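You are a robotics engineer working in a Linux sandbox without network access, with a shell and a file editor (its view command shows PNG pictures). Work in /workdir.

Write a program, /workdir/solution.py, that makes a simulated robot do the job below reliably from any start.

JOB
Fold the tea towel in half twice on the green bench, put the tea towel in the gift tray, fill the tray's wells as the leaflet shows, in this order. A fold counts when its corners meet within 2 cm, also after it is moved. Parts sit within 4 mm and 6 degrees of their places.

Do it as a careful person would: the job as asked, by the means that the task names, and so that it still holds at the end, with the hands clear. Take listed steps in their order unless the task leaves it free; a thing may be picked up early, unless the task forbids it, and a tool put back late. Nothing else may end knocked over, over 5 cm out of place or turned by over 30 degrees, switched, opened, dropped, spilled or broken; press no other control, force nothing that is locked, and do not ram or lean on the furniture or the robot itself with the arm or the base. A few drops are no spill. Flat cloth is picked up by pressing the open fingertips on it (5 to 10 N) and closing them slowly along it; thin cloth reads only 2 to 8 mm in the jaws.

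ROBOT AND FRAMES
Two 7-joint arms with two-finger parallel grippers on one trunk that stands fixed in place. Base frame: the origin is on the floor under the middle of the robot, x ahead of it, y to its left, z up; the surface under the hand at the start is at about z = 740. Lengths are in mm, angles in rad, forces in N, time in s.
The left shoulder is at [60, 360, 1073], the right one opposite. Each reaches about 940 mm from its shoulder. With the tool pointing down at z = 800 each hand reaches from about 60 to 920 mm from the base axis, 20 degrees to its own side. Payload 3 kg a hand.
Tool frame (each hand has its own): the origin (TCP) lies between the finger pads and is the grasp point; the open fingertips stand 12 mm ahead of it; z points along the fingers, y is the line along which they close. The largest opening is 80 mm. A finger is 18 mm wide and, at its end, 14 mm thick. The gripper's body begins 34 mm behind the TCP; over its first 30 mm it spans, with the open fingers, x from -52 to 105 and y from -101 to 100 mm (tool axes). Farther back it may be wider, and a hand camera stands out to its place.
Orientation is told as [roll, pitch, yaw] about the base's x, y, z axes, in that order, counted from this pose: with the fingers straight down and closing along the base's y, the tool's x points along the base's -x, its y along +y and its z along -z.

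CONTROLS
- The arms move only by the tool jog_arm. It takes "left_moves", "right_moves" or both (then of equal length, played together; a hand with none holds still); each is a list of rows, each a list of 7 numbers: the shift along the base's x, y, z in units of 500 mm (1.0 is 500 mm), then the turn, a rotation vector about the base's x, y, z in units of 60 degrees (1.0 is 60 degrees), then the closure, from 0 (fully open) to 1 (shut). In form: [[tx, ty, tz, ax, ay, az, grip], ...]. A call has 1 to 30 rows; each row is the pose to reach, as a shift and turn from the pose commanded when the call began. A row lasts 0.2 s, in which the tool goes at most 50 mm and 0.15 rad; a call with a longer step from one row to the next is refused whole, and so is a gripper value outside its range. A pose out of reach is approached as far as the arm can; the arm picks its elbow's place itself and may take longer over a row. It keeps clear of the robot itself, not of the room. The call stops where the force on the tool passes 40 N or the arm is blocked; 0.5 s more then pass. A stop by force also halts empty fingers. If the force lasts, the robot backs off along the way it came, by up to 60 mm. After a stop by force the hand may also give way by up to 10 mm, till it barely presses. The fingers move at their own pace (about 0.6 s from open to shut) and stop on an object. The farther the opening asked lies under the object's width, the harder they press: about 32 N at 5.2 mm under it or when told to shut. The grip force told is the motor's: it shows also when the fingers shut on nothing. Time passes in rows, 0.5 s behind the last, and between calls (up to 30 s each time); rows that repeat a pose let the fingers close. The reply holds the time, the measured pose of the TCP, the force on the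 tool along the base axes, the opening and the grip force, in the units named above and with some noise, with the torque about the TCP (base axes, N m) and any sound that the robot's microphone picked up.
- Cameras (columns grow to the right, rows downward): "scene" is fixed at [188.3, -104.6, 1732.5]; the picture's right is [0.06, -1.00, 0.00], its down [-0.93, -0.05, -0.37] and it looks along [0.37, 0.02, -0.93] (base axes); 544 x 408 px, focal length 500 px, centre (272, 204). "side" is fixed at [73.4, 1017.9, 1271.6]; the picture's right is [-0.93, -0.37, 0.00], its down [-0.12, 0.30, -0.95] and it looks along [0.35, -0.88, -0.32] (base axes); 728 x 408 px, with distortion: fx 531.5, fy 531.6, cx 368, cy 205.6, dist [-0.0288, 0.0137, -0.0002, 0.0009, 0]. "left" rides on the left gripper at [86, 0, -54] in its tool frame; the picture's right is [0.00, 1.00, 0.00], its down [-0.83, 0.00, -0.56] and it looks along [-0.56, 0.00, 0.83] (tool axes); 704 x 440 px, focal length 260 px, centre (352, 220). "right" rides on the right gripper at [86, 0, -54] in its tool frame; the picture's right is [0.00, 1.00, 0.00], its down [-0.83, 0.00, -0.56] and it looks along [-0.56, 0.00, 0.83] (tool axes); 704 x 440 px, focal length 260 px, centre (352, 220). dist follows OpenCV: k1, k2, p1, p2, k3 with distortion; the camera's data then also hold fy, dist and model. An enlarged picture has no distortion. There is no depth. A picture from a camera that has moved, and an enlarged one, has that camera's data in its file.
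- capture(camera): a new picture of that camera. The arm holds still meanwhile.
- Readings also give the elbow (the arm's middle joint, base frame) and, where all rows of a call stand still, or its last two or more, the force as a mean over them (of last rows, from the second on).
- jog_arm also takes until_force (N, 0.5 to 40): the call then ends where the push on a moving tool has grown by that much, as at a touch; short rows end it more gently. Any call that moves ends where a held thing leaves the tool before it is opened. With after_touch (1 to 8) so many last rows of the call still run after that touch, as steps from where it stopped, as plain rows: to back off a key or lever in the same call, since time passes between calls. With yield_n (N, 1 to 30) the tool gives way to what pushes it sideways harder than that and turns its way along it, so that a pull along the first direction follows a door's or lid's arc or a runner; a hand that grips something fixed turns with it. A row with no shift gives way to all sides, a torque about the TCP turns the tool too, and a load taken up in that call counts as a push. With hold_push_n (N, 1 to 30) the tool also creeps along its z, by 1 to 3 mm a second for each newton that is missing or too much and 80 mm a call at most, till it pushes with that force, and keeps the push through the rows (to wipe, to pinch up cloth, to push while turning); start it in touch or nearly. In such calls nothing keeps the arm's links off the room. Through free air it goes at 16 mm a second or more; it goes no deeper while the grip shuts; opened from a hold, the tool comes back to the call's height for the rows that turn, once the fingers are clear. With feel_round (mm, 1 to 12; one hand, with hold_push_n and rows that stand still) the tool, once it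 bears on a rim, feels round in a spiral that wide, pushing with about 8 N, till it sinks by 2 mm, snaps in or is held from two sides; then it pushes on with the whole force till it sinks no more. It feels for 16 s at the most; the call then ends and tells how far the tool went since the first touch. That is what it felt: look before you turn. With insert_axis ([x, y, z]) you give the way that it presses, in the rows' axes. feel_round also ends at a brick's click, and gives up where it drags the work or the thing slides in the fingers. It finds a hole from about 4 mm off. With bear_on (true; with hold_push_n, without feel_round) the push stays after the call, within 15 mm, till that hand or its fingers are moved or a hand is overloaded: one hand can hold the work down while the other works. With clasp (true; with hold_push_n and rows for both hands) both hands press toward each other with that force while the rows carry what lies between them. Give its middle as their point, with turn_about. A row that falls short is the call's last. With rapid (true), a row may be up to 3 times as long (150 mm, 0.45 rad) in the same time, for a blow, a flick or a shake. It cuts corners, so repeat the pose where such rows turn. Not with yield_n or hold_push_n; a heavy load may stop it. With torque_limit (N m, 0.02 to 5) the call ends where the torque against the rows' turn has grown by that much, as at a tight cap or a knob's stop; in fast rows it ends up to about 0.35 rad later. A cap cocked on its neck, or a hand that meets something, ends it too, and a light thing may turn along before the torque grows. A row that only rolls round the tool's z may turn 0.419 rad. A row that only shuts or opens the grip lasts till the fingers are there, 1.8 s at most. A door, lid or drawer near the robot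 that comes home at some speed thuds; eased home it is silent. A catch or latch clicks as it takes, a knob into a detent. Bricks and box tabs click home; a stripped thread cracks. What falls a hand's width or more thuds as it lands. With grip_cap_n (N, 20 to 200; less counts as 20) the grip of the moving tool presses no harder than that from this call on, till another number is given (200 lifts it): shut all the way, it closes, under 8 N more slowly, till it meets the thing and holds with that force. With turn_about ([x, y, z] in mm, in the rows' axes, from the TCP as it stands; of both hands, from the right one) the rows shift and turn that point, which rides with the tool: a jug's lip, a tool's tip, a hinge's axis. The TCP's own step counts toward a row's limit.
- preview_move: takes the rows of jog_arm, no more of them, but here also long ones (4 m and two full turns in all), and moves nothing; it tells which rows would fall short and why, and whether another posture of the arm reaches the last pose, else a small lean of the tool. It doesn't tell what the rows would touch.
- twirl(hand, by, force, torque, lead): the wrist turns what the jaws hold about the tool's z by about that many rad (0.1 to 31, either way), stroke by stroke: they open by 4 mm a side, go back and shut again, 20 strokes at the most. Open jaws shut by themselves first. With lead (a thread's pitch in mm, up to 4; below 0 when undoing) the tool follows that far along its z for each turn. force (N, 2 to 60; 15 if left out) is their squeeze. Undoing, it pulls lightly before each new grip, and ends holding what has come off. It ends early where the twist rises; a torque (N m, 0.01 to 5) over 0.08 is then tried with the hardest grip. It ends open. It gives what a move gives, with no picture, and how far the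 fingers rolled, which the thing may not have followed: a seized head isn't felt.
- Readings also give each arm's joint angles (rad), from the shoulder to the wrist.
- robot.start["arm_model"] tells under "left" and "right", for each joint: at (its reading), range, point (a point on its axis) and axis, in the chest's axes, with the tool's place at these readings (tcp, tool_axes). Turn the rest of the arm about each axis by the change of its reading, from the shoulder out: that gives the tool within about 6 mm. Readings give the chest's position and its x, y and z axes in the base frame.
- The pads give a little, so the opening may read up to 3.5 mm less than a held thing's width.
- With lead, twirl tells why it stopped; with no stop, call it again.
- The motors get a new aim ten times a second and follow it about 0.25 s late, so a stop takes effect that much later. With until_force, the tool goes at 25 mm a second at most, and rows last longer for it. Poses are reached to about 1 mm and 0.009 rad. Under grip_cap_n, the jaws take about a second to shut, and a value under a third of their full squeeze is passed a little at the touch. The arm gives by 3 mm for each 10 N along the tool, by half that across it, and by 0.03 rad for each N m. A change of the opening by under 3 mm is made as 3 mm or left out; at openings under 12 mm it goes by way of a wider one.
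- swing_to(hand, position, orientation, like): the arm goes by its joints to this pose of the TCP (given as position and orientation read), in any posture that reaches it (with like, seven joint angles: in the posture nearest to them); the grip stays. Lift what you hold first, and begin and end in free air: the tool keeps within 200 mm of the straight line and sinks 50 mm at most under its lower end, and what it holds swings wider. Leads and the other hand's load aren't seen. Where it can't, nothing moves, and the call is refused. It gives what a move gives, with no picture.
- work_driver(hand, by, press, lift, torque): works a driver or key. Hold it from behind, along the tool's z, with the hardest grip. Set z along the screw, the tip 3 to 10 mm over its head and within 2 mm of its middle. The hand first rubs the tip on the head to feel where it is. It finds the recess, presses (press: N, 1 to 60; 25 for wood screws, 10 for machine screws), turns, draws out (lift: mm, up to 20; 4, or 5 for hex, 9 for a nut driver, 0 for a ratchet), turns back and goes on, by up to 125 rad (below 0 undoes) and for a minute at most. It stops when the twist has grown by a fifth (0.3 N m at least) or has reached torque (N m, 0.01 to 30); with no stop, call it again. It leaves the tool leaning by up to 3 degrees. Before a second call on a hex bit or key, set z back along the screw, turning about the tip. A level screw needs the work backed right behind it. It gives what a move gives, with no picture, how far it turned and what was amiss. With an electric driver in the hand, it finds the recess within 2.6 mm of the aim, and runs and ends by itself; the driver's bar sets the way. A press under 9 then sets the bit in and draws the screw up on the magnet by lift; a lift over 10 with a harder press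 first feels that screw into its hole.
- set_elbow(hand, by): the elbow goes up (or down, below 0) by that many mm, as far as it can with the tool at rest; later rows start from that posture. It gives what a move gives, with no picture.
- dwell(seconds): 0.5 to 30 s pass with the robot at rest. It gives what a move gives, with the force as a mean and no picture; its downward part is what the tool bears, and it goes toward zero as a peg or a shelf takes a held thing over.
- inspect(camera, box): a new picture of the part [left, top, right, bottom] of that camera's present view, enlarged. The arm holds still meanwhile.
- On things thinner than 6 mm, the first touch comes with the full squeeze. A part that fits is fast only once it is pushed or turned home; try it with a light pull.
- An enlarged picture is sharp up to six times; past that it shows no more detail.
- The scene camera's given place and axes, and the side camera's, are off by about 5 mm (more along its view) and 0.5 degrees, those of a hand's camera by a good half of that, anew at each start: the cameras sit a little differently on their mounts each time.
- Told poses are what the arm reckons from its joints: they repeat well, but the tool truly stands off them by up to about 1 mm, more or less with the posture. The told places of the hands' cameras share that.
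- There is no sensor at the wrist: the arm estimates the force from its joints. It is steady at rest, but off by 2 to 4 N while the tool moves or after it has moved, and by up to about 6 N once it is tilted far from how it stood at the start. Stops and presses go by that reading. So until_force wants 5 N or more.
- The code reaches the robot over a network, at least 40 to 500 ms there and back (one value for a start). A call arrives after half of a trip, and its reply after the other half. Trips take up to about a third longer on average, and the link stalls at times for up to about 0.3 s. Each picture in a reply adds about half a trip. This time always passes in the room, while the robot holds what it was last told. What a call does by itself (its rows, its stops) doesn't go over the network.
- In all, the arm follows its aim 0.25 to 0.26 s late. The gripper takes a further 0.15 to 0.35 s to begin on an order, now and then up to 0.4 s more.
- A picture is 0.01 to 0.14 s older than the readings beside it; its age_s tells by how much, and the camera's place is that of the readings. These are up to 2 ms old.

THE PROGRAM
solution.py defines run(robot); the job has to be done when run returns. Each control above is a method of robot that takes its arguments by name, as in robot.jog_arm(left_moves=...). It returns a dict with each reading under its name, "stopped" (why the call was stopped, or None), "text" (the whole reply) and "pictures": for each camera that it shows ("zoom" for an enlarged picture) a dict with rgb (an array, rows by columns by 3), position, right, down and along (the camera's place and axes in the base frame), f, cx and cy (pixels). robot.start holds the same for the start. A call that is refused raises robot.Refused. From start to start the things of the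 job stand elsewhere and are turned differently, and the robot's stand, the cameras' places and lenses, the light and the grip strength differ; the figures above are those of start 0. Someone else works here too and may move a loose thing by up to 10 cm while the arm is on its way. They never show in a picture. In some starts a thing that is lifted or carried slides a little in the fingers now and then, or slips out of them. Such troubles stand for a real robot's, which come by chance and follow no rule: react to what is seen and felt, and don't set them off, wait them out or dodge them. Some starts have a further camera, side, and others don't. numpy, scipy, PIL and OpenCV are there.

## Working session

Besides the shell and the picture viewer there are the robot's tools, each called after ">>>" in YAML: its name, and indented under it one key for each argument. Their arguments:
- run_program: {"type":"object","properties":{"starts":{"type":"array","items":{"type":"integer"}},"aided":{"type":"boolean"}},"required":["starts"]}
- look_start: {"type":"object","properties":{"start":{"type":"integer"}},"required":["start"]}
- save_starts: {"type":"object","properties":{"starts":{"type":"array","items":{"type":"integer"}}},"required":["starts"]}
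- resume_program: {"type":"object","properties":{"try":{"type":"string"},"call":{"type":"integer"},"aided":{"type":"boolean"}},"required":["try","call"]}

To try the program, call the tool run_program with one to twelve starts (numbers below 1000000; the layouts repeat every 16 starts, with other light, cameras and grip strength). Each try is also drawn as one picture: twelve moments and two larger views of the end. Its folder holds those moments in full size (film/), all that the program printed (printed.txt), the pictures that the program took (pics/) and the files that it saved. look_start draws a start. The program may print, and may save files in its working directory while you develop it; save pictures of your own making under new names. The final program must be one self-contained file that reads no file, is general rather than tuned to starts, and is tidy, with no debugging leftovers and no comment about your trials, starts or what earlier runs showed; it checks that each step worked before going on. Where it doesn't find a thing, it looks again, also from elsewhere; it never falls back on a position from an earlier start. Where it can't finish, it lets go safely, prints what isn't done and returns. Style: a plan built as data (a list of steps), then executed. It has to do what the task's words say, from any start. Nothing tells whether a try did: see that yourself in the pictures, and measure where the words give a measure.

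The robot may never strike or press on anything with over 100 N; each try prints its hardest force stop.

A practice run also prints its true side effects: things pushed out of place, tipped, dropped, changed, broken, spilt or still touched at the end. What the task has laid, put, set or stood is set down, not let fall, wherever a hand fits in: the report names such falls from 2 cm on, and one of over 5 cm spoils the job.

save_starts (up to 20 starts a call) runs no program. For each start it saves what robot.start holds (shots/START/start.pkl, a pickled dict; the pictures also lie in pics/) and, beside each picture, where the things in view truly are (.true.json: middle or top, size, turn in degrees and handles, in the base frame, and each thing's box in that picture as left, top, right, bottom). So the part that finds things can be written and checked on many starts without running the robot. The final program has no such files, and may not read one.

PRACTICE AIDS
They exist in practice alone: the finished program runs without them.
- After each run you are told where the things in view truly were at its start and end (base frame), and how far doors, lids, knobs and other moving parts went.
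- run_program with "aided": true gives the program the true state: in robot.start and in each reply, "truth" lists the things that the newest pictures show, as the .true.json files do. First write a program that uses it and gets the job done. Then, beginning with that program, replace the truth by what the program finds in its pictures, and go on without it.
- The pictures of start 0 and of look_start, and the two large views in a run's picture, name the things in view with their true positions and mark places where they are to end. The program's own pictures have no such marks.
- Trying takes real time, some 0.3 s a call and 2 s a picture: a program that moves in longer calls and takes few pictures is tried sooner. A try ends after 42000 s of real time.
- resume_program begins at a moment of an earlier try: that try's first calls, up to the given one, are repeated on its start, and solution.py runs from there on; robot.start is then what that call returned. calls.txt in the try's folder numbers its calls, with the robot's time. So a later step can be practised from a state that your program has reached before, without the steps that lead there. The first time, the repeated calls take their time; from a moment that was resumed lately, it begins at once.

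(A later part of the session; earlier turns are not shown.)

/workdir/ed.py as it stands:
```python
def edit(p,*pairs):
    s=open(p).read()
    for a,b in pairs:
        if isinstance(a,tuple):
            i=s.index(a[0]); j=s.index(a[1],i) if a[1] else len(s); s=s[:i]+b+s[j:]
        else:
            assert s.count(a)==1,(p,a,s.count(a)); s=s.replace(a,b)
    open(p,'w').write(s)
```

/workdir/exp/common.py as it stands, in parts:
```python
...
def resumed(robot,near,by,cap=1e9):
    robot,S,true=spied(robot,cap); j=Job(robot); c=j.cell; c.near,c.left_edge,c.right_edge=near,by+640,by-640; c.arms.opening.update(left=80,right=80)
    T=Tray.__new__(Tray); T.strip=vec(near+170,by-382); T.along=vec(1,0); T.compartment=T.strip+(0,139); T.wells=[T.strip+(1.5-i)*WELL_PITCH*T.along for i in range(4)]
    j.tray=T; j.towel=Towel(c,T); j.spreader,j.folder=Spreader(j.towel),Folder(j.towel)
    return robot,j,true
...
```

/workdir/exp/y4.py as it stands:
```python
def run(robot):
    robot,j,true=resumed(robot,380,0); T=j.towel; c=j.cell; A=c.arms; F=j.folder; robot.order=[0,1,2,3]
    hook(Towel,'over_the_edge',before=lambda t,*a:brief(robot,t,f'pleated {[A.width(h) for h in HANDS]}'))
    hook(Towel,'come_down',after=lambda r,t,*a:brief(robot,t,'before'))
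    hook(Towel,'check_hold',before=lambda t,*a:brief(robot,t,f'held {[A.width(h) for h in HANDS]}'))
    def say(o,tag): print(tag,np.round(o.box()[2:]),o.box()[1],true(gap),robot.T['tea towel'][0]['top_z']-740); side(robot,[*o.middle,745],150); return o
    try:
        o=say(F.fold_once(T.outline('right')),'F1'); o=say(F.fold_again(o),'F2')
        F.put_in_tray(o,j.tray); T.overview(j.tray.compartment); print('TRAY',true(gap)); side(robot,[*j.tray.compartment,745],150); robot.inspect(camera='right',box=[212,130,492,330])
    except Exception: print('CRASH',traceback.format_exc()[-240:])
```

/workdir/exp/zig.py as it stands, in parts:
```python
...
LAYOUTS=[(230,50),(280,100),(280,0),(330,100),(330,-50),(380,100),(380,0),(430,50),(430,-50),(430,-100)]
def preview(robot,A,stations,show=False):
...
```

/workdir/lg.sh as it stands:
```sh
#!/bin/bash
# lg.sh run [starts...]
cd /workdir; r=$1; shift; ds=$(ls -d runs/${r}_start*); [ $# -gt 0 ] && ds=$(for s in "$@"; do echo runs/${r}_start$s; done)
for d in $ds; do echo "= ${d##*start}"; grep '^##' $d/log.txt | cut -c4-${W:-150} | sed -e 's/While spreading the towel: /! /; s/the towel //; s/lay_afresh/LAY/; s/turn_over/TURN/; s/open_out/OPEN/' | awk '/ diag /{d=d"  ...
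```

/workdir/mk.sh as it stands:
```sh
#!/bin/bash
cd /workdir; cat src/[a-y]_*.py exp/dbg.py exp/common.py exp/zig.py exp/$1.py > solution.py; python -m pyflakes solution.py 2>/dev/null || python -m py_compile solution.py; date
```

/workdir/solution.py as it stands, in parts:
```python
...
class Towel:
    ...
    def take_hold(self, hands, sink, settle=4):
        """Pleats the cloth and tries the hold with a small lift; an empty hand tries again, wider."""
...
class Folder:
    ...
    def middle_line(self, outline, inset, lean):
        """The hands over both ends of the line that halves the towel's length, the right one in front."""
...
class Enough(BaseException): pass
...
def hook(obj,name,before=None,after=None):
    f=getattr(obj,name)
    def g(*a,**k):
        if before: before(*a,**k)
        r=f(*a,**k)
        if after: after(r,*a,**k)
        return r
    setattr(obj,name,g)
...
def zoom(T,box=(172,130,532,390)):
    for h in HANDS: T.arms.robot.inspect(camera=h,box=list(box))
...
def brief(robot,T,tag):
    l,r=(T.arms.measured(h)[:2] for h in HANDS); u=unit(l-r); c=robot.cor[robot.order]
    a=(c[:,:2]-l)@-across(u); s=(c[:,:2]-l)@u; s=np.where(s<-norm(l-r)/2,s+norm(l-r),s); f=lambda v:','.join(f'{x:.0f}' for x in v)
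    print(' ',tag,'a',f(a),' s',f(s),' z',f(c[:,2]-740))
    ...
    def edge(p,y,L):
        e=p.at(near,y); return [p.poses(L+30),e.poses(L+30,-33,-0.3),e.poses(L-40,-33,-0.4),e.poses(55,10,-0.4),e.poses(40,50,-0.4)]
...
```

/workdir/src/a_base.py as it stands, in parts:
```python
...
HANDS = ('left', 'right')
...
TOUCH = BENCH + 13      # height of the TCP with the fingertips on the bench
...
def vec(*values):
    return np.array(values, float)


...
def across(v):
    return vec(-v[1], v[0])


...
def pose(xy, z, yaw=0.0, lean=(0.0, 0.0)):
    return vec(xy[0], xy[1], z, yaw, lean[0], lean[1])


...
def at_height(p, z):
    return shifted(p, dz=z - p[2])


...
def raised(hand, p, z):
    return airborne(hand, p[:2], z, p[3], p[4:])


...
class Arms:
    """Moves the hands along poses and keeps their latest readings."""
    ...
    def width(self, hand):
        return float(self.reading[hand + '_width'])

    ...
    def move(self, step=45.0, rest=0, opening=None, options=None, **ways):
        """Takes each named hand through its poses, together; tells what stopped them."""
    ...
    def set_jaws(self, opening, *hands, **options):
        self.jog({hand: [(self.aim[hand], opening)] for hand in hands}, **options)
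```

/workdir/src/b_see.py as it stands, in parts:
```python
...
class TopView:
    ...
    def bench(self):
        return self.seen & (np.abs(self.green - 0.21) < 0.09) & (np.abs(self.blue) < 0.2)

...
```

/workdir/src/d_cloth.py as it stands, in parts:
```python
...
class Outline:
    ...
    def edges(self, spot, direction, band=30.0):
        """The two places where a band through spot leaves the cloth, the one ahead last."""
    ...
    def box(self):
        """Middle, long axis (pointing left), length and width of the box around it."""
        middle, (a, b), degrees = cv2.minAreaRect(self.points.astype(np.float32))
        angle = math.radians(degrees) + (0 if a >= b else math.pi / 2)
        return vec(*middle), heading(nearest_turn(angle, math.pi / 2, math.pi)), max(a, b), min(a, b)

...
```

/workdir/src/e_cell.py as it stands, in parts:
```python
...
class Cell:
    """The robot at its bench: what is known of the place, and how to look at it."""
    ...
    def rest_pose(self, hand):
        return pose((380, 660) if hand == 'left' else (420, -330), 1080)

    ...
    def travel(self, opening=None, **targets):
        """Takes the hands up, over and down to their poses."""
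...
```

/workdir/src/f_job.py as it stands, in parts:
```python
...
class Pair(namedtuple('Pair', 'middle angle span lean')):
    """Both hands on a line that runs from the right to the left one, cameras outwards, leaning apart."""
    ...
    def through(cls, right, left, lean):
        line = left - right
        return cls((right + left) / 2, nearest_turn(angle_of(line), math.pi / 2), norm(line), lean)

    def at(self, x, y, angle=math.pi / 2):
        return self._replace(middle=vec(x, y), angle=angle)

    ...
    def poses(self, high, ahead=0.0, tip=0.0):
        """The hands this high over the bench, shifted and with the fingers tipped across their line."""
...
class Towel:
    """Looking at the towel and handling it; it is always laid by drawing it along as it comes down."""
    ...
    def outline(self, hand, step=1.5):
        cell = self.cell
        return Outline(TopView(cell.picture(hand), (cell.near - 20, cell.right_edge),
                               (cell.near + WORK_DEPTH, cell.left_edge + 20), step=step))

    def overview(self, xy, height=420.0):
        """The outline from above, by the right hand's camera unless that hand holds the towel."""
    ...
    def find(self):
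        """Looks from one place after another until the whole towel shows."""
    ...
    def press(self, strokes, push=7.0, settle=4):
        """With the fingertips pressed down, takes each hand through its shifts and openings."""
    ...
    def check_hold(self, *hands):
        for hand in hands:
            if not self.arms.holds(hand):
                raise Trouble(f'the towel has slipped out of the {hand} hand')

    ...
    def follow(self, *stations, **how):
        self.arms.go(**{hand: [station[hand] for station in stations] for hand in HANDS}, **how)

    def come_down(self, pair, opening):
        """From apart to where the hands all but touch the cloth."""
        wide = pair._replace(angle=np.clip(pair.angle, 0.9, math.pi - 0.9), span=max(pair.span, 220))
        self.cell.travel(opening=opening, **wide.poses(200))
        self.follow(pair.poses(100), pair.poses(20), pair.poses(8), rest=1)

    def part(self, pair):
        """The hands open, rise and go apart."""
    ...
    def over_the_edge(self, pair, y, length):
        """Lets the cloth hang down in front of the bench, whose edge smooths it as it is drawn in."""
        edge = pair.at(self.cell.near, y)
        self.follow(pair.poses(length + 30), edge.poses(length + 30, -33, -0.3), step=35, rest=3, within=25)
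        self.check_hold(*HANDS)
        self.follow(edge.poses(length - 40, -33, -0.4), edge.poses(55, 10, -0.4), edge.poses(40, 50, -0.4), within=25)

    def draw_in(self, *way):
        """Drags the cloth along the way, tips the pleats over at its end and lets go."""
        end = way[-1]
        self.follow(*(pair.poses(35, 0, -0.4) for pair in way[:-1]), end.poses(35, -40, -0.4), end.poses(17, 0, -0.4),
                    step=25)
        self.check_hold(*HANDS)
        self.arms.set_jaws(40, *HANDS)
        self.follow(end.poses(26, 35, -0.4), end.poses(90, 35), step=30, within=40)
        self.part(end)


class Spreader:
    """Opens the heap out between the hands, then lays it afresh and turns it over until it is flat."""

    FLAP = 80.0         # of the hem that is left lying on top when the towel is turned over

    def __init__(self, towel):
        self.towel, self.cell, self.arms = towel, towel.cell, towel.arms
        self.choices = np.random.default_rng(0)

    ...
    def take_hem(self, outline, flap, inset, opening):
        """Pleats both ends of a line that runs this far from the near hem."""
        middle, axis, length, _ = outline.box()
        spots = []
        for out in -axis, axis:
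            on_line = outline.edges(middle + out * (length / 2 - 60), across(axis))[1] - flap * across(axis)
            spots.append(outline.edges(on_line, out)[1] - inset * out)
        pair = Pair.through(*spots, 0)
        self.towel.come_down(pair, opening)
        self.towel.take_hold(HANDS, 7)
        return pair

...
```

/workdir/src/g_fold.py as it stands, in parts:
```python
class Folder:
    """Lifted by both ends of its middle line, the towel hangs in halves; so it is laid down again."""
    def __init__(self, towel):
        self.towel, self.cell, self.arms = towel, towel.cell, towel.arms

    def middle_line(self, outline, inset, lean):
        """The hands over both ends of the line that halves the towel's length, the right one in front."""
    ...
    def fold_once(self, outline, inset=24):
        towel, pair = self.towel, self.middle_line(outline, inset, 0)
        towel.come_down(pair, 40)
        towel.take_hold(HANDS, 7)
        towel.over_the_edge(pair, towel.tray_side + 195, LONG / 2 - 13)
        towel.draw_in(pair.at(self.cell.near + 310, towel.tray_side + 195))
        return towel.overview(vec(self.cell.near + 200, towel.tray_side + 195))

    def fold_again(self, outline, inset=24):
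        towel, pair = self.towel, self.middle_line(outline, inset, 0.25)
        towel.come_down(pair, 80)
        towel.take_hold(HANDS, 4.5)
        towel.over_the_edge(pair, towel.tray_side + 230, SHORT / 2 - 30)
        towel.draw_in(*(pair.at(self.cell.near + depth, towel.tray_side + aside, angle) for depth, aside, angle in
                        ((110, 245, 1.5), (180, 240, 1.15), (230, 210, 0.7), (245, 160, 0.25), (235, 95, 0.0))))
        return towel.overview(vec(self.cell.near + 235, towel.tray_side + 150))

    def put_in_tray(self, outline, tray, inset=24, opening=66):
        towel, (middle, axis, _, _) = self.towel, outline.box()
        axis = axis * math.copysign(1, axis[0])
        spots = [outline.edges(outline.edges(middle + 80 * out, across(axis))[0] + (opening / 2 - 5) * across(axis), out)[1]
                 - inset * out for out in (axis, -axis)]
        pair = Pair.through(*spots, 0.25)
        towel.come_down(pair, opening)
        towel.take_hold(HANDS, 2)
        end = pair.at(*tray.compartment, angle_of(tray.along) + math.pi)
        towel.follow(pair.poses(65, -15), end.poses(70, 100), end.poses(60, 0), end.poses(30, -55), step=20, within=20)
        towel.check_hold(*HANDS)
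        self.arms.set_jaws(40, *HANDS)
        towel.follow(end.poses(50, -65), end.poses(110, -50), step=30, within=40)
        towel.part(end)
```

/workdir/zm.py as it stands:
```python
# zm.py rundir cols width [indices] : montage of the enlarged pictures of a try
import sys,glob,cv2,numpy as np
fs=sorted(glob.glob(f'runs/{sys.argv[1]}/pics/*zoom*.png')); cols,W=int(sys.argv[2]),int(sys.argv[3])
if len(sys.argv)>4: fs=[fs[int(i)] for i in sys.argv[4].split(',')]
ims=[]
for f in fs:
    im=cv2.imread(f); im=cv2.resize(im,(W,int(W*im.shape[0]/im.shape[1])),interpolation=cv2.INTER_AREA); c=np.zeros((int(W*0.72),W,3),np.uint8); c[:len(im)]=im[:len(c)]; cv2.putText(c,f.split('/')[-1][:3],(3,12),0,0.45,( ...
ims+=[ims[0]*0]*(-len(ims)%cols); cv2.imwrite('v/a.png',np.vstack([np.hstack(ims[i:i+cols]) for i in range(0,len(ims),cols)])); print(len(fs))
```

```bash
cd /workdir; W=720 ./lg.sh 083
```

```text
= 56
#5 230 50 [465.  338.2] {'f1': 'left hand would fall short: row 6 (row 6: the arm would meet the other arm; short by 412.0 mm and 1.78 rad; another posture of the arm reaches the last pose) right hand would fall short: row 6 (row 6: the arm would meet the other arm; short by 380.0 mm and 1.553 rad; another posture of the arm reaches the last pose)'}
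#9 280 100 [485.  328.4] {}
#13 280 0 [485.  328.4] {'f1': 'right hand would fall short: row 6 (row 6: the arm would meet the other arm; short by 287.0 mm and 1.082 rad; another posture of the arm reaches the last pose)', 'f2': 'left hand would fall short: row 14 (row 14: the arm would meet the other arm; short by 30.0 mm and 0.087 rad; another posture of the arm reaches the last pose)'}
#17 330 100 [535.  300.4] {}
#21 330 -50 [535. 285.] {'f2': 'left hand would fall short: row 14 (row 14: the arm would meet the other arm; short by 77.0 mm and 0.349 rad; another posture of the arm reaches the last pose)'}
#25 380 100 [580.  264.1] {}
#29 380 0 [580.  264.1] {}
#33 430 50 [625. 203.] {'f2': 'left hand would fall short: row 14 (row 14: the arm would meet the other arm; short by 19.0 mm and 0.07 rad; another posture of the arm reaches the last pose)'}
#37 430 -50 [625.  185.6] {'f2': 'left hand would fall short: row 14 (row 14: the arm would meet the other arm; short by 63.0 mm and 0.244 rad; another posture of the arm reaches the last pose)'}
#41 430 -100 [625.  185.6] {'f2': 'left hand would fall short: row 13, 14 (row 13: the arm would meet the other arm; short by 7.0 mm and 0.052 rad; no clear posture reaches the last pose from here)'}
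```

```bash
cd /workdir && python - <<'E'
from ed import edit
edit('src/f_job.py',
("""        self.follow(pair.poses(length + 30), edge.poses(length + 30, -33, -0.3), step=35, rest=3, within=25)
""","""        turning = pair.at(max(pair.middle[0], 500), (pair.middle[1] + 2 * y) / 3, pair.angle / 2 + math.pi / 4)
        self.follow(pair.poses(100), turning.poses(length + 30), edge.poses(length + 30, -33, -0.3),
                    step=35, rest=3, within=25)
"""),
(('    def draw_in(self','class Spreader'),'''    def draw_in(self, *way):
        """Drags the cloth along the way and lets go low over the bench."""
        def station(pair, high, ahead=0.0):
            return pair.poses(high, ahead, -0.4 * math.sin(pair.angle))

        end = way[-1]
        self.follow(*(station(pair, 35) for pair in way[:-1]), station(end, 35, -40), station(end, 17), step=25)
        self.check_hold(*HANDS)
        self.arms.set_jaws(40, *HANDS)
        self.follow(*(station(end, high, 35 * math.sin(end.angle)) for high in (26, 90)), step=30, within=40)
        self.part(end)


'''))
edit('src/g_fold.py',
(('    def put_in_tray','        towel.come_down(pair, opening)'),'''    def fold_line(self, outline, depth, inset=24):
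        """The hands over both ends of the fold that faces the tray, the left one in front."""
        middle, axis, _, _ = outline.box()
        axis = axis * math.copysign(1, axis[0])
        spots = [outline.edges(middle + 80 * out, across(axis))[0] + depth * across(axis) for out in (axis, -axis)]
        return Pair.through(*(outline.edges(spot, out)[1] - inset * out for spot, out in zip(spots, (axis, -axis))), 0.25)

    def put_in_tray(self, outline, tray, opening=66):
        towel, pair = self.towel, self.fold_line(outline, opening / 2 - 5)
'''),
("((110, 245, 1.5), (180, 240, 1.15), (230, 210, 0.7), (245, 160, 0.25), (235, 95, 0.0))","((110, 255, 1.5), (180, 260, 1.15), (230, 235, 0.7), (245, 185, 0.25), (235, 125, 0.0))"))
E
sed -n '/def draw_in/,/class Spreader/p' src/f_job.py | tail -5; sed -n '/def put_in_tray/,$p' src/g_fold.py | head -5
cat > exp/y5.py <<'E'
def run(robot):
    robot,j,true=resumed(robot,380,0); c=j.cell; A=c.arms
    c.travel(left=c.rest_pose('left'),right=pose((450,50),1106)); st=[]
    nop=lambda *a,**k:None
    Towel.follow=lambda t,*s,**k:st.extend(s); Towel.take_hold=Towel.check_hold=Towel.overview=Towel.part=Arms.set_jaws=nop
    Cell.travel=lambda c,opening=None,**t:st.extend([{h:raised(h,t[h],1000) for h in t},t])
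    def margin(op,pair):
        Folder.middle_line=Folder.fold_line=lambda *a:p
        for less in 60,40,20,0:
            p=pair._replace(span=pair.span-less); st.clear(); op(); r=preview(robot,A,st)
            if r=='ok': return less if less==60 else (less,last)
            last=r[r.find('(')+1:][:36]
        return r[:100]
    for k,(near,by) in enumerate(LAYOUTS):
        c.near,c.left_edge=near,by+640; j.tray.strip=vec(near+170,by-382); j.tray.compartment=j.tray.strip+(0,139); T=Towel(c,j.tray); F=Folder(T); ts=T.tray_side
        print(near,by,'f1',margin(lambda:F.fold_once(0),Pair(T.middle,0,272,0)),'f2',margin(lambda:F.fold_again(0),Pair(vec(near+205,ts+195),0,180,0.25)),
              'tray',margin(lambda:F.put_in_tray(0,j.tray),Pair(vec(near+235,ts+125),math.pi,180,0.25)))
E
./mk.sh y5
```

```text
        self.follow(*(station(end, high, 35 * math.sin(end.angle)) for high in (26, 90)), step=30, within=40)
        self.part(end)


class Spreader:
    def put_in_tray(self, outline, tray, opening=66):
        towel, pair = self.towel, self.fold_line(outline, opening / 2 - 5)
        towel.come_down(pair, opening)
        towel.take_hold(HANDS, 2)
        end = pair.at(*tray.compartment, angle_of(tray.along) + math.pi)
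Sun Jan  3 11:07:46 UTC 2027
```

>>> run_program:
  starts: [56]
  aided: true

```text
start 56: the program ran to its end; ended at 10 s after 51 calls; force stops 0; side effects: none; picture: runs/084_start56/film.png
truly, at the start (base frame, mm): tea towel middle [589.0, 253.0, 759.0], its own corners [[551.0, 177.0, 741.0], [627.0, 156.0, 741.0], [574.0, 331.0, 741.0], [508.0, 360.0, 741.0]], 26% lying open; green bench top [745.0, 0.0, 740.0], turned 90.0 degrees; gift tray top [550.0, -243.0, 744.0], turned 90.0 degrees; copper cup middle [661.0, -60.0, 770.0], turned 137.0 degrees; copper cup middle [758.0, -225.0, 770.0], turned -139.0 degrees; tea tin middle [805.0, -10.0, 775.0], turned 116.0 degrees; pocket flask middle [778.0, -418.0, 820.0], turned 134.0 degrees; gift tray middle [550.0, -280.0, 757.0], turned -90.0 degrees; gift leaflet middle [988.0, -21.0, 873.0], turned -88.0 degrees
truly, at the end (base frame, mm): tea towel middle [589.0, 253.0, 759.0], its own corners [[551.0, 177.0, 741.0], [627.0, 156.0, 741.0], [574.0, 331.0, 741.0], [508.0, 360.0, 741.0]], 26% lying open; green bench top [745.0, 0.0, 740.0], turned 90.0 degrees; gift tray top [550.0, -243.0, 744.0], turned 90.0 degrees; copper cup middle [661.0, -60.0, 770.0], turned 137.0 degrees; copper cup middle [758.0, -225.0, 770.0], turned -139.0 degrees; tea tin middle [805.0, -10.0, 775.0], turned 116.0 degrees; pocket flask middle [778.0, -418.0, 820.0], turned 134.0 degrees
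```

```bash
cd /workdir; W=420 ./lg.sh 084 | sed 's/ p\[.*//; s/the arm would//g'
```

```text
= 56
#5 230 50 f1 (40, 'row 3:  meet the other ') f2 60 tray 60
#9 280 100 f1 (40, 'row 3:  meet the other ') f2 60 tray 60
#13 280 0 f1 (40, 'row 3:  meet the other ') f2 60 tray 60
#17 330 100 f1 (40, 'row 3:  meet the other ') f2 60 tray 60
#21 330 -50 f1 (40, 'row 3:  meet the other ') f2 60 tray 60
#26 380 100 f1 (40, 'row 3:  meet the other ') f2 60 tray (40, 'row 3:  meet the other ')
#30 380 0 f1 (40, 'row 3:  meet the other ') f2 60 tray 60
#35 430 50 f1 (40, 'row 3:  meet the other ') f2 60 tray (40, 'row 3:  meet the other ')
#42 430 -50 f1 (40, 'row 3:  meet the other ') f2 (40, 'row 16:  meet the other') tray (20, 'row 3:  meet the other ')
#51 430 -100 f1 (40, 'row 3:  meet the other ') f2 left hand would fall short: row 17 (row 17:  meet the other arm; short by 34.0 mm and 0 tray (20, 'row 3:  meet the other ')
```

```bash
cd /workdir && python - <<'E'
from ed import edit
s=open('src/g_fold.py').read()
s=s.replace("""towel, towel.cell, towel.arms
""","""towel, towel.cell, towel.arms
        self.place = vec(self.cell.near, max(towel.tray_side, -150))
""")
s=s.replace("towel.over_the_edge(pair, towel.tray_side + 195,","towel.over_the_edge(pair, self.place[1] + 195,").replace("pair.at(self.cell.near + 310, towel.tray_side + 195)","pair.at(*self.place + (310, 195))").replace("vec(self.cell.near + 200, towel.tray_side + 195)","self.place + (200, 195)")
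s=s.replace("towel.tray_side + 230","self.place[1] + 230").replace("vec(self.cell.near + 235, towel.tray_side + 150)","self.place + (195, 180)")
a=s.index("        towel.draw_in(*(pair.at"); b=s.index("        return towel.overview(self.place + (195")
s=s[:a]+"""        bend = ((110, 260), 1.5), ((180, 270), 1.1), ((218, 245), 0.6), ((220, 195), 0.15), ((195, 125), 0.0)
        towel.draw_in(*(pair.at(*self.place + shift, angle) for shift, angle in bend))
"""+s[b:]
open('src/g_fold.py','w').write(s)
edit('exp/y4.py',("o=say(F.fold_once(T.outline('right')),'F1'); o=say(F.fold_again(o),'F2')","o=say(F.fold_again(T.outline('right')),'F2')"))
E
./mk.sh y4
```

```text
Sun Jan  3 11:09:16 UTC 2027
```

>>> resume_program:
  try: "081_start56"
  call: 14
  aided: true

```text
start 56: the program ran to its end; ended at 48 s after 7 calls; force stops 0; side effects: gt towel is still touched; picture: runs/085_start56/film.png
truly, at the start (base frame, mm): tea towel middle [589.0, 253.0, 759.0], its own corners [[551.0, 177.0, 741.0], [627.0, 156.0, 741.0], [574.0, 331.0, 741.0], [508.0, 360.0, 741.0]], 26% lying open; green bench top [745.0, 0.0, 740.0], turned 90.0 degrees; gift tray top [550.0, -243.0, 744.0], turned 90.0 degrees; copper cup middle [661.0, -60.0, 770.0], turned 137.0 degrees; copper cup middle [758.0, -225.0, 770.0], turned -139.0 degrees; tea tin middle [805.0, -10.0, 775.0], turned 116.0 degrees; pocket flask middle [778.0, -418.0, 820.0], turned 134.0 degrees; gift tray middle [550.0, -280.0, 757.0], turned -90.0 degrees; gift leaflet middle [988.0, -21.0, 873.0], turned -88.0 degrees
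truly, at the end (base frame, mm): tea towel middle [596.0, 209.0, 826.0], its own corners [[565.0, 197.0, 741.0], [655.0, 185.0, 741.0], [655.0, 247.0, 741.0], [493.0, 247.0, 741.0]], 16% lying open; green bench top [745.0, 0.0, 740.0], turned 90.0 degrees; gift tray top [550.0, -243.0, 744.0], turned 90.0 degrees; copper cup middle [661.0, -60.0, 770.0], turned 137.0 degrees; copper cup middle [758.0, -225.0, 770.0], turned -139.0 degrees; tea tin middle [805.0, -10.0, 775.0], turned 116.0 degrees; pocket flask middle [778.0, -418.0, 820.0], turned 134.0 degrees; gift leaflet middle [988.0, -21.0, 873.0], turned -88.0 degrees
```

```bash
cd /workdir; W=300 ./lg.sh 085; head -3 runs/081_start56/calls.txt; tail -12 runs/081_start56/calls.txt | cut -c1-80
```

```text
= 56
#3   before a 69,89,-85,-130  s 26,-10,51,-12  z 1,1,1,1
#6   pleated [6.8, 2.7] a 72,75,-80,-92  s 27,4,-51,-26  z 1,1,1,1 g[80,80]
#7 CRASH ^^^^^^^^^^^^^^^^^^^^^^^^^^^^^^^^^^^^^^^^^^^^^^^^^^^^^^^^^^^^^^^^^  File "solution.py", line 202, in go    raise Trouble(f'the {hand} hand stayed {miss:.0f} mm short: {stopped}')<run_path>.Trouble: the left hand stayed 286 mm short: None p[6.8,2.7]
1 3.0 s jog_arm
2 3.1 s capture
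3 3.3 s capture
248 595.2 s jog_arm
249 599.2 s jog_arm
250 599.3 s capture
251 599.6 s inspect
252 604.7 s jog_arm
253 607.8 s jog_arm
254 608.8 s jog_arm
255 618.4 s jog_arm
256 620.1 s jog_arm
257 625.4 s jog_arm
258 627.1 s jog_arm
259 634.0 s jog_arm
```

>>> resume_program:
  try: "081_start56"
  call: 250
  aided: true

```text
start 56: the program ran to its end; ended at 679 s after 29 calls; force stops 0; side effects: none; picture: runs/086_start56/film.png
truly, at the start (base frame, mm): tea towel middle [589.0, 253.0, 759.0], its own corners [[551.0, 177.0, 741.0], [627.0, 156.0, 741.0], [574.0, 331.0, 741.0], [508.0, 360.0, 741.0]], 26% lying open; green bench top [745.0, 0.0, 740.0], turned 90.0 degrees; gift tray top [550.0, -243.0, 744.0], turned 90.0 degrees; copper cup middle [661.0, -60.0, 770.0], turned 137.0 degrees; copper cup middle [758.0, -225.0, 770.0], turned -139.0 degrees; tea tin middle [805.0, -10.0, 775.0], turned 116.0 degrees; pocket flask middle [778.0, -418.0, 820.0], turned 134.0 degrees; gift tray middle [550.0, -280.0, 757.0], turned -90.0 degrees; gift leaflet middle [988.0, -21.0, 873.0], turned -88.0 degrees
truly, at the end (base frame, mm): tea towel middle [546.0, -259.0, 749.0], its own corners [[440.0, -186.0, 752.0], [434.0, -187.0, 745.0], [431.0, -187.0, 750.0], [451.0, -168.0, 749.0]], 26% lying open; green bench top [745.0, 0.0, 740.0], turned 90.0 degrees; gift tray top [550.0, -243.0, 744.0], turned 90.0 degrees; copper cup middle [560.0, -566.0, 770.0], turned 139.0 degrees; copper cup middle [758.0, -225.0, 770.0], turned -139.0 degrees; tea tin middle [650.0, -567.0, 775.0], turned 118.0 degrees; pocket flask middle [440.0, -567.0, 820.0], turned 133.0 degrees; gift tray middle [550.0, -280.0, 757.0], turned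 -90.0 degrees
```

```bash
cd /workdir; grep -E '^(6|7) ' runs/085_start56/log.txt | cut -c1-330; W=300 ./lg.sh 086; python zm.py 086_start56 3 400
```

```text
6 jog_arm fold_again>take_hold t=45  | l [635 246 774] F[1 2 1] w6.8 J0.4,0.7,-0.2,0.2,-3.1 | r [525 245 772] F[3 0 1] w2.7 J1.3,1.1,-0.5,0.3,0.8
7 jog_arm fold_again>over_the_edge>follow t=48  | l [626 211 887] F[2 1 -1] w6.8 J0.8,0.5,-0.6,0.5,-2.8 | r [531 180 878] F[0 -0 0] w2.7 J1.3,0.7,-0.5,0.3,0.4 REACH right hand out of reach, approached as far as the arm can: row 7 (row 7: the arm would meet the other arm; short by 19.0 mm and 0.105 rad)
= 56
#3   before a -163,155,161,-164  s -22,-20,-22,-22  z 3,17,1,1
#6   pleated [4.9, 4.2] a -129,118,126,-134  s -24,-22,-25,-21  z 2,18,1,1 g[80,80]
#7   held [4.6, 4.2] a -28,17,4,-9  s -26,-20,-32,-8  z 33,40,33,12 p[4.9,4.2]
#9   held [4.6, 3.8] a -127,-111,-114,-144  s -21,-26,-32,-9  z 2,1,5,1
#15 F2 [250. 184.] [-1.   0.1] GAP 37 [[-4,-13,1],[12,20,1],[2,3,4],[-10,-9,6]] 24.0
#18   before a 138,122,126,155  s 22,28,33,11  z 4,1,6,1
#22   held [4.2, 8.0] a 111,110,110,129  s 19,26,28,9  z 11,5,10,9 g[66,66]
#27 TRAY GAP 28 [[-5,-5,5],[12,14,9],[-8,-5,10],[1,-4,12]]
3
```

View /workdir/v/a.png

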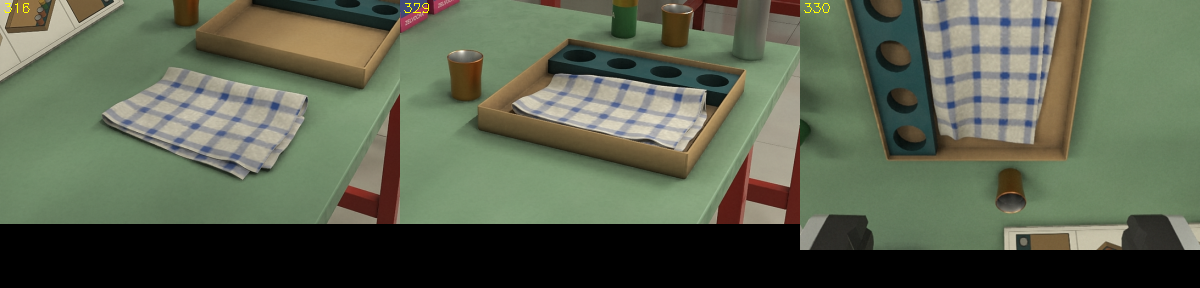

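```bash
cd /workdir && cat > exp/y6.py <<'E'
def run(robot):
    robot,j,true=resumed(robot,380,0); T=j.towel; c=j.cell; A=c.arms; F=j.folder; robot.order=ORDER
    try:
        p=F.middle_line(T.outline('right'),INSET,0.25); p=p._replace(middle=p.middle+OFF*p.ahead)
        T.come_down(p,OPEN); brief(robot,T,f'open {OPEN} off {OFF} inset {INSET}'); T.take_hold(HANDS,4.5); brief(robot,T,'pleated')
        hook(Towel,'check_hold',before=lambda t,*a:(brief(robot,t,'hang'),zoom(T,(232,200,472,373))))
        T.over_the_edge(p,90,130); T.follow(p.at(560,90).poses(35,0,-0.4),step=25); brief(robot,T,'laid'); print(true(gap))
    except Exception: print('CRASH',traceback.format_exc()[-240:])
E
cat > pv.sh <<'E'
#!/bin/bash
cd /workdir; ./mk.sh $1 >/dev/null; echo "$2" >> solution.py
E
chmod +x pv.sh; ./pv.sh y6 "OPEN,OFF,INSET,ORDER=42,0,24,[1,2,3,0]"
```

```text
(no output)
```

>>> resume_program:
  try: "081_start56"
  call: 250
  aided: true

```text
start 56: the program ran to its end; ended at 627 s after 11 calls; force stops 0; side effects: gt towel is still touched; picture: runs/087_start56/film.png
truly, at the start (base frame, mm): tea towel middle [589.0, 253.0, 759.0], its own corners [[551.0, 177.0, 741.0], [627.0, 156.0, 741.0], [574.0, 331.0, 741.0], [508.0, 360.0, 741.0]], 26% lying open; green bench top [745.0, 0.0, 740.0], turned 90.0 degrees; gift tray top [550.0, -243.0, 744.0], turned 90.0 degrees; copper cup middle [661.0, -60.0, 770.0], turned 137.0 degrees; copper cup middle [758.0, -225.0, 770.0], turned -139.0 degrees; tea tin middle [805.0, -10.0, 775.0], turned 116.0 degrees; pocket flask middle [778.0, -418.0, 820.0], turned 134.0 degrees; gift tray middle [550.0, -280.0, 757.0], turned -90.0 degrees; gift leaflet middle [988.0, -21.0, 873.0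], turned -88.0 degrees
truly, at the end (base frame, mm): tea towel middle [497.0, 122.0, 757.0], its own corners [[410.0, -20.0, 741.0], [509.0, -14.0, 754.0], [541.0, 30.0, 743.0], [393.0, 137.0, 741.0]], 26% lying open; green bench top [745.0, 0.0, 740.0], turned 90.0 degrees; gift tray top [550.0, -243.0, 744.0], turned 90.0 degrees; copper cup middle [560.0, -566.0, 770.0], turned 139.0 degrees; copper cup middle [758.0, -225.0, 770.0], turned -139.0 degrees; tea tin middle [650.0, -567.0, 775.0], turned 118.0 degrees; pocket flask middle [440.0, -567.0, 820.0], turned 133.0 degrees; gift tray middle [550.0, -280.0, 757.0], turned -90.0 degrees; gift leaflet middle [988.0, -21.0, 873.0], turned -88.0 degrees
```

```bash
cd /workdir && ./pv.sh y6 "OPEN,OFF,INSET,ORDER=54,0,24,[1,2,3,0]"
```

```text
(no output)
```

>>> resume_program:
  try: "081_start56"
  call: 250
  aided: true

```text
start 56: the program ran to its end; ended at 630 s after 11 calls; force stops 0; side effects: gt towel is still touched; picture: runs/088_start56/film.png
truly, at the start (base frame, mm): tea towel middle [589.0, 253.0, 759.0], its own corners [[551.0, 177.0, 741.0], [627.0, 156.0, 741.0], [574.0, 331.0, 741.0], [508.0, 360.0, 741.0]], 26% lying open; green bench top [745.0, 0.0, 740.0], turned 90.0 degrees; gift tray top [550.0, -243.0, 744.0], turned 90.0 degrees; copper cup middle [661.0, -60.0, 770.0], turned 137.0 degrees; copper cup middle [758.0, -225.0, 770.0], turned -139.0 degrees; tea tin middle [805.0, -10.0, 775.0], turned 116.0 degrees; pocket flask middle [778.0, -418.0, 820.0], turned 134.0 degrees; gift tray middle [550.0, -280.0, 757.0], turned -90.0 degrees; gift leaflet middle [988.0, -21.0, 873.0], turned -88.0 degrees
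truly, at the end (base frame, mm): tea towel middle [472.0, 124.0, 752.0], its own corners [[416.0, -25.0, 742.0], [416.0, -15.0, 741.0], [517.0, 47.0, 741.0], [364.0, 200.0, 670.0]], 33% lying open; green bench top [745.0, 0.0, 740.0], turned 90.0 degrees; gift tray top [550.0, -243.0, 744.0], turned 90.0 degrees; copper cup middle [560.0, -566.0, 770.0], turned 139.0 degrees; copper cup middle [758.0, -225.0, 770.0], turned -139.0 degrees; tea tin middle [650.0, -567.0, 775.0], turned 118.0 degrees; pocket flask middle [440.0, -567.0, 820.0], turned 133.0 degrees; gift tray middle [550.0, -280.0, 757.0], turned -90.0 degrees; gift leaflet middle [988.0, -21.0, 873.0], turned -88.0 degrees
```

```bash
cd /workdir && ./pv.sh y6 "OPEN,OFF,INSET,ORDER=68,0,24,[1,2,3,0]"
```

```text
(no output)
```

>>> resume_program:
  try: "081_start56"
  call: 250
  aided: true

```text
start 56: the program ran to its end; ended at 631 s after 11 calls; force stops 0; side effects: gt towel is still touched; picture: runs/089_start56/film.png
truly, at the start (base frame, mm): tea towel middle [589.0, 253.0, 759.0], its own corners [[551.0, 177.0, 741.0], [627.0, 156.0, 741.0], [574.0, 331.0, 741.0], [508.0, 360.0, 741.0]], 26% lying open; green bench top [745.0, 0.0, 740.0], turned 90.0 degrees; gift tray top [550.0, -243.0, 744.0], turned 90.0 degrees; copper cup middle [661.0, -60.0, 770.0], turned 137.0 degrees; copper cup middle [758.0, -225.0, 770.0], turned -139.0 degrees; tea tin middle [805.0, -10.0, 775.0], turned 116.0 degrees; pocket flask middle [778.0, -418.0, 820.0], turned 134.0 degrees; gift tray middle [550.0, -280.0, 757.0], turned -90.0 degrees; gift leaflet middle [988.0, -21.0, 873.0], turned -88.0 degrees
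truly, at the end (base frame, mm): tea towel middle [504.0, 89.0, 753.0], its own corners [[431.0, -19.0, 746.0], [440.0, -20.0, 741.0], [418.0, -11.0, 742.0], [416.0, -11.0, 744.0]], 23% lying open; green bench top [745.0, 0.0, 740.0], turned 90.0 degrees; gift tray top [550.0, -243.0, 744.0], turned 90.0 degrees; copper cup middle [560.0, -566.0, 770.0], turned 139.0 degrees; copper cup middle [758.0, -225.0, 770.0], turned -139.0 degrees; tea tin middle [650.0, -567.0, 775.0], turned 118.0 degrees; pocket flask middle [440.0, -567.0, 820.0], turned 133.0 degrees; gift tray middle [550.0, -280.0, 757.0], turned -90.0 degrees; gift leaflet middle [988.0, -21.0, 873.0], turned -88.0 degrees
```

```bash
cd /workdir; for r in 087 088 089; do W=200 ./lg.sh $r; done; python zm.py '08[789]_start56' 6 220
```

```text
= 56
#3   open 42 off 0 inset 24 a 155,161,-164,-163  s -19,-21,-22,-22  z 17,1,1,3
#6   pleated a 138,153,-161,-145  s -18,-16,-15,-22  z 16,1,1,2 g[42,42]
#7   hang a 29,106,21,-37  s -10,43,-43,-22  z 18,2,-65,15 p[2.7,2.7]
#11   laid a -49,-17,-166,-148  s -13,31,-45,-19  z 14,3,1,1
#11 GAP 191 [[-53,-53,1],[-70,104,1],[78,-3,3],[46,-47,14]]
= 56
#3   open 54 off 0 inset 24 a 154,160,-165,-164  s -19,-21,-21,-21  z 17,1,1,3
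#6   pleated a 137,151,-159,-146  s -17,-17,-15,-18  z 16,1,1,2 g[54,54]
#7   hang a 20,131,15,-26  s -15,-76,29,-24  z 19,5,-90,13 p[2.7,2.7]
#11   laid a -143,-41,-198,-143  s -14,47,20,-24  z 1,1,-70,2
#11 GAPS 10 119 [0,-10,1] [157,-153,71]
= 56
#3   open 68 off 0 inset 24 a 155,161,-164,-163  s -19,-21,-22,-22  z 17,1,1,3
#6   pleated a 122,138,-140,-128  s -16,-15,-15,-21  z 16,1,1,3 g[68,68]
#7   hang a 2,-6,-12,-29  s -14,-12,-8,-22  z 33,8,9,29 p[3.0,4.2]
#11   laid a -119,-141,-143,-128  s -18,-9,-9,-17  z 1,2,4,6
#11 GAP 26 [[14,-5,1],[-8,4,2],[-10,4,4],[5,-4,6]]
6
```

View /workdir/v/a.png

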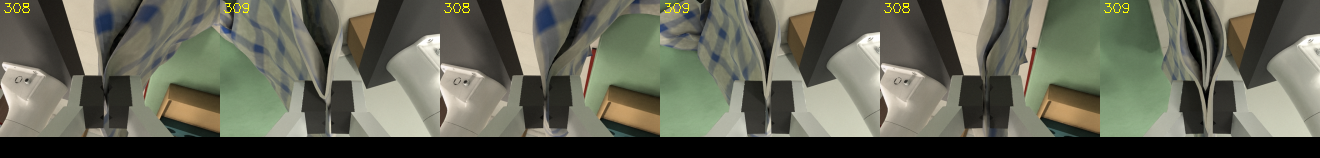

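```bash
cd /workdir && cat > exp/y6.py <<'E'
def run(robot):
    robot,j,true=resumed(robot,380,0); T=j.towel; c=j.cell; A=c.arms; F=j.folder; robot.order=[1,2,3,0]
    try:
        p=F.middle_line(T.outline('right'),INSET,0.25)
        T.come_down(p,80); C=robot.cor.copy()
        def dr(): d=(robot.cor-C)[robot.order]; return ','.join(f'{abs(x):.0f}' for x in d[:,1])
        for rows,push,up in TESTS:
            A.move(step=4,**{h:at_height(A.aim[h],TOUCH+3.5) for h in HANDS})
            T.press({h:[(vec(0,0),80*f) for f in np.linspace(1,0,rows+1)[1:]] for h in HANDS},push); a=dr()
            T.follow(p.poses(22),step=8,rest=2); b=dr(); w=[A.width(h) for h in HANDS]
            if up<100:
                T.follow(p.poses(up),step=20); print(rows,push,'shut',a,'small',b,'up',dr(),w); robot.inspect(camera='right',box=[262,240,442,400])
                T.gathered=dict.fromkeys(HANDS,80); T.follow(p.poses(5),step=10)
                T.press({h:[(vec(0,0),80*f) for f in (.2,.4,.6,.8,1,1,1)] for h in HANDS},9); T.follow(p.poses(15)); print('  opened',dr())
            else:
                T.follow(p.poses(up),step=30,rest=2); print(rows,push,'shut',a,'small',b,w); brief(robot,T,'hang'); robot.inspect(camera='right',box=[262,240,442,400])
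    except Exception: print('CRASH',traceback.format_exc()[-240:])
E
./pv.sh y6 "INSET,TESTS=24,[(16,9,23),(5,9,160)]"
```

```text
(no output)
```

>>> resume_program:
  try: "081_start56"
  call: 250
  aided: true

```text
start 56: the program ran to its end; ended at 655 s after 16 calls; force stops 0; side effects: gt towel is still touched; picture: runs/090_start56/film.png
truly, at the start (base frame, mm): tea towel middle [589.0, 253.0, 759.0], its own corners [[551.0, 177.0, 741.0], [627.0, 156.0, 741.0], [574.0, 331.0, 741.0], [508.0, 360.0, 741.0]], 26% lying open; green bench top [745.0, 0.0, 740.0], turned 90.0 degrees; gift tray top [550.0, -243.0, 744.0], turned 90.0 degrees; copper cup middle [661.0, -60.0, 770.0], turned 137.0 degrees; copper cup middle [758.0, -225.0, 770.0], turned -139.0 degrees; tea tin middle [805.0, -10.0, 775.0], turned 116.0 degrees; pocket flask middle [778.0, -418.0, 820.0], turned 134.0 degrees; gift tray middle [550.0, -280.0, 757.0], turned -90.0 degrees; gift leaflet middle [988.0, -21.0, 873.0], turned -88.0 degrees
truly, at the end (base frame, mm): tea towel middle [582.0, 56.0, 844.0], its own corners [[470.0, 58.0, 772.0], [478.0, 28.0, 779.0], [473.0, 42.0, 768.0], [477.0, 44.0, 767.0]], 6% lying open; green bench top [745.0, 0.0, 740.0], turned 90.0 degrees; gift tray top [550.0, -243.0, 744.0], turned 90.0 degrees; copper cup middle [560.0, -566.0, 770.0], turned 139.0 degrees; copper cup middle [758.0, -225.0, 770.0], turned -139.0 degrees; tea tin middle [650.0, -567.0, 775.0], turned 118.0 degrees; pocket flask middle [440.0, -567.0, 820.0], turned 133.0 degrees; gift leaflet middle [988.0, -21.0, 873.0], turned -88.0 degrees; gift tray middle [550.0, -280.0, 757.0], turned -90.0 degrees
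```

```bash
cd /workdir && ./pv.sh y6 "INSET,TESTS=24,[(6,18,160)]"
```

```text
(no output)
```

>>> resume_program:
  try: "081_start56"
  call: 250
  aided: true

```text
start 56: the program ran to its end; ended at 622 s after 8 calls; force stops 0; side effects: gt towel is still touched; picture: runs/091_start56/film.png
truly, at the start (base frame, mm): tea towel middle [589.0, 253.0, 759.0], its own corners [[551.0, 177.0, 741.0], [627.0, 156.0, 741.0], [574.0, 331.0, 741.0], [508.0, 360.0, 741.0]], 26% lying open; green bench top [745.0, 0.0, 740.0], turned 90.0 degrees; gift tray top [550.0, -243.0, 744.0], turned 90.0 degrees; copper cup middle [661.0, -60.0, 770.0], turned 137.0 degrees; copper cup middle [758.0, -225.0, 770.0], turned -139.0 degrees; tea tin middle [805.0, -10.0, 775.0], turned 116.0 degrees; pocket flask middle [778.0, -418.0, 820.0], turned 134.0 degrees; gift tray middle [550.0, -280.0, 757.0], turned -90.0 degrees; gift leaflet middle [988.0, -21.0, 873.0], turned -88.0 degrees
truly, at the end (base frame, mm): tea towel middle [581.0, 56.0, 838.0], its own corners [[470.0, 62.0, 771.0], [480.0, 34.0, 771.0], [481.0, 44.0, 746.0], [472.0, 45.0, 767.0]], 8% lying open; green bench top [745.0, 0.0, 740.0], turned 90.0 degrees; gift tray top [550.0, -243.0, 744.0], turned 90.0 degrees; copper cup middle [560.0, -566.0, 770.0], turned 139.0 degrees; copper cup middle [758.0, -225.0, 770.0], turned -139.0 degrees; tea tin middle [650.0, -567.0, 775.0], turned 118.0 degrees; pocket flask middle [440.0, -567.0, 820.0], turned 133.0 degrees; gift leaflet middle [988.0, -21.0, 873.0], turned -88.0 degrees; gift tray middle [550.0, -280.0, 757.0], turned -90.0 degrees
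```

```bash
cd /workdir && ./pv.sh y6 "INSET,TESTS=24,[(16,5,160)]"
```

```text
(no output)
```

>>> resume_program:
  try: "081_start56"
  call: 250
  aided: true

```text
start 56: the program ran to its end; ended at 623 s after 8 calls; force stops 0; side effects: gt towel is still touched; picture: runs/092_start56/film.png
truly, at the start (base frame, mm): tea towel middle [589.0, 253.0, 759.0], its own corners [[551.0, 177.0, 741.0], [627.0, 156.0, 741.0], [574.0, 331.0, 741.0], [508.0, 360.0, 741.0]], 26% lying open; green bench top [745.0, 0.0, 740.0], turned 90.0 degrees; gift tray top [550.0, -243.0, 744.0], turned 90.0 degrees; copper cup middle [661.0, -60.0, 770.0], turned 137.0 degrees; copper cup middle [758.0, -225.0, 770.0], turned -139.0 degrees; tea tin middle [805.0, -10.0, 775.0], turned 116.0 degrees; pocket flask middle [778.0, -418.0, 820.0], turned 134.0 degrees; gift tray middle [550.0, -280.0, 757.0], turned -90.0 degrees; gift leaflet middle [988.0, -21.0, 873.0], turned -88.0 degrees
truly, at the end (base frame, mm): tea towel middle [586.0, 56.0, 841.0], its own corners [[474.0, 72.0, 770.0], [484.0, 28.0, 776.0], [500.0, 27.0, 741.0], [482.0, 48.0, 767.0]], 6% lying open; green bench top [745.0, 0.0, 740.0], turned 90.0 degrees; gift tray top [550.0, -243.0, 744.0], turned 90.0 degrees; copper cup middle [560.0, -566.0, 770.0], turned 139.0 degrees; copper cup middle [758.0, -225.0, 770.0], turned -139.0 degrees; tea tin middle [650.0, -567.0, 775.0], turned 118.0 degrees; pocket flask middle [440.0, -567.0, 820.0], turned 133.0 degrees; gift leaflet middle [988.0, -21.0, 873.0], turned -88.0 degrees; gift tray middle [550.0, -280.0, 757.0], turned -90.0 degrees
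```

```bash
cd /workdir; for r in 090 091 092; do W=200 ./lg.sh $r; grep press runs/${r}_start56/log.txt | cut -c1-150; done; python zm.py '09[012]_start56' 4 320
```

```text
= 56
#7 16 9 shut 38,29,24,33 small 34,26,27,37 up 34,26,27,37 [3.8, 3.4]
#11   opened 0,6,5,11
#15 5 9 shut 34,29,39,40 small 37,32,38,39 [6.5, 4.6]
#15   hang a 23,8,6,-10  s -19,-25,-20,-27  z 38,28,27,32
5 jog_arm press t=626  | l [678 54 755] F[3 -1 7] w3.8 J-0.1,1.2,0.7,-0.7,-2.4 | r [500 56 757] F[1 1 10] w3.8 J1.0,0.7,-0.3,-0.1,1.0
10 jog_arm press t=639  | l [678 55 755] F[1 1 9] w79.4 J-0.1,1.2,0.7,-0.7,-2.4 | r [498 54 757] F[2 1 8] w79.0 J1.0,0.7,-0.3,-0.1,0.9
13 jog_arm press t=651  | l [677 54 755] F[-1 2 11] w6.8 J-0.1,1.2,0.7,-0.6,-2.4 | r [499 54 757] F[1 -1 10] w8.0 J1.0,0.7,-0.3,-0.1,0.9
= 56
#7 6 18 shut 42,34,29,29 small 30,23,40,40 [3.4, 4.2]
#7   hang a 17,8,7,-19  s -18,-16,-24,-26  z 32,6,27,31
5 jog_arm press t=618  | l [678 54 755] F[1 0 18] w6.1 J-0.1,1.2,0.8,-0.7,-2.4 | r [502 58 757] F[2 3 20] w8.4 J1.0,0.7,-0.3,-0.1,0.9
= 56
#7 16 5 shut 32,29,33,32 small 29,20,37,36 [4.6, 7.2]
#7   hang a 24,27,10,-10  s -14,3,-15,-24  z 36,1,27,30
5 jog_arm press t=619  | l [678 54 755] F[-1 0 5] w4.6 J-0.1,1.2,0.7,-0.6,-2.4 | r [499 55 757] F[2 3 6] w7.2 J1.0,0.7,-0.3,-0.1,1.0
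4
```

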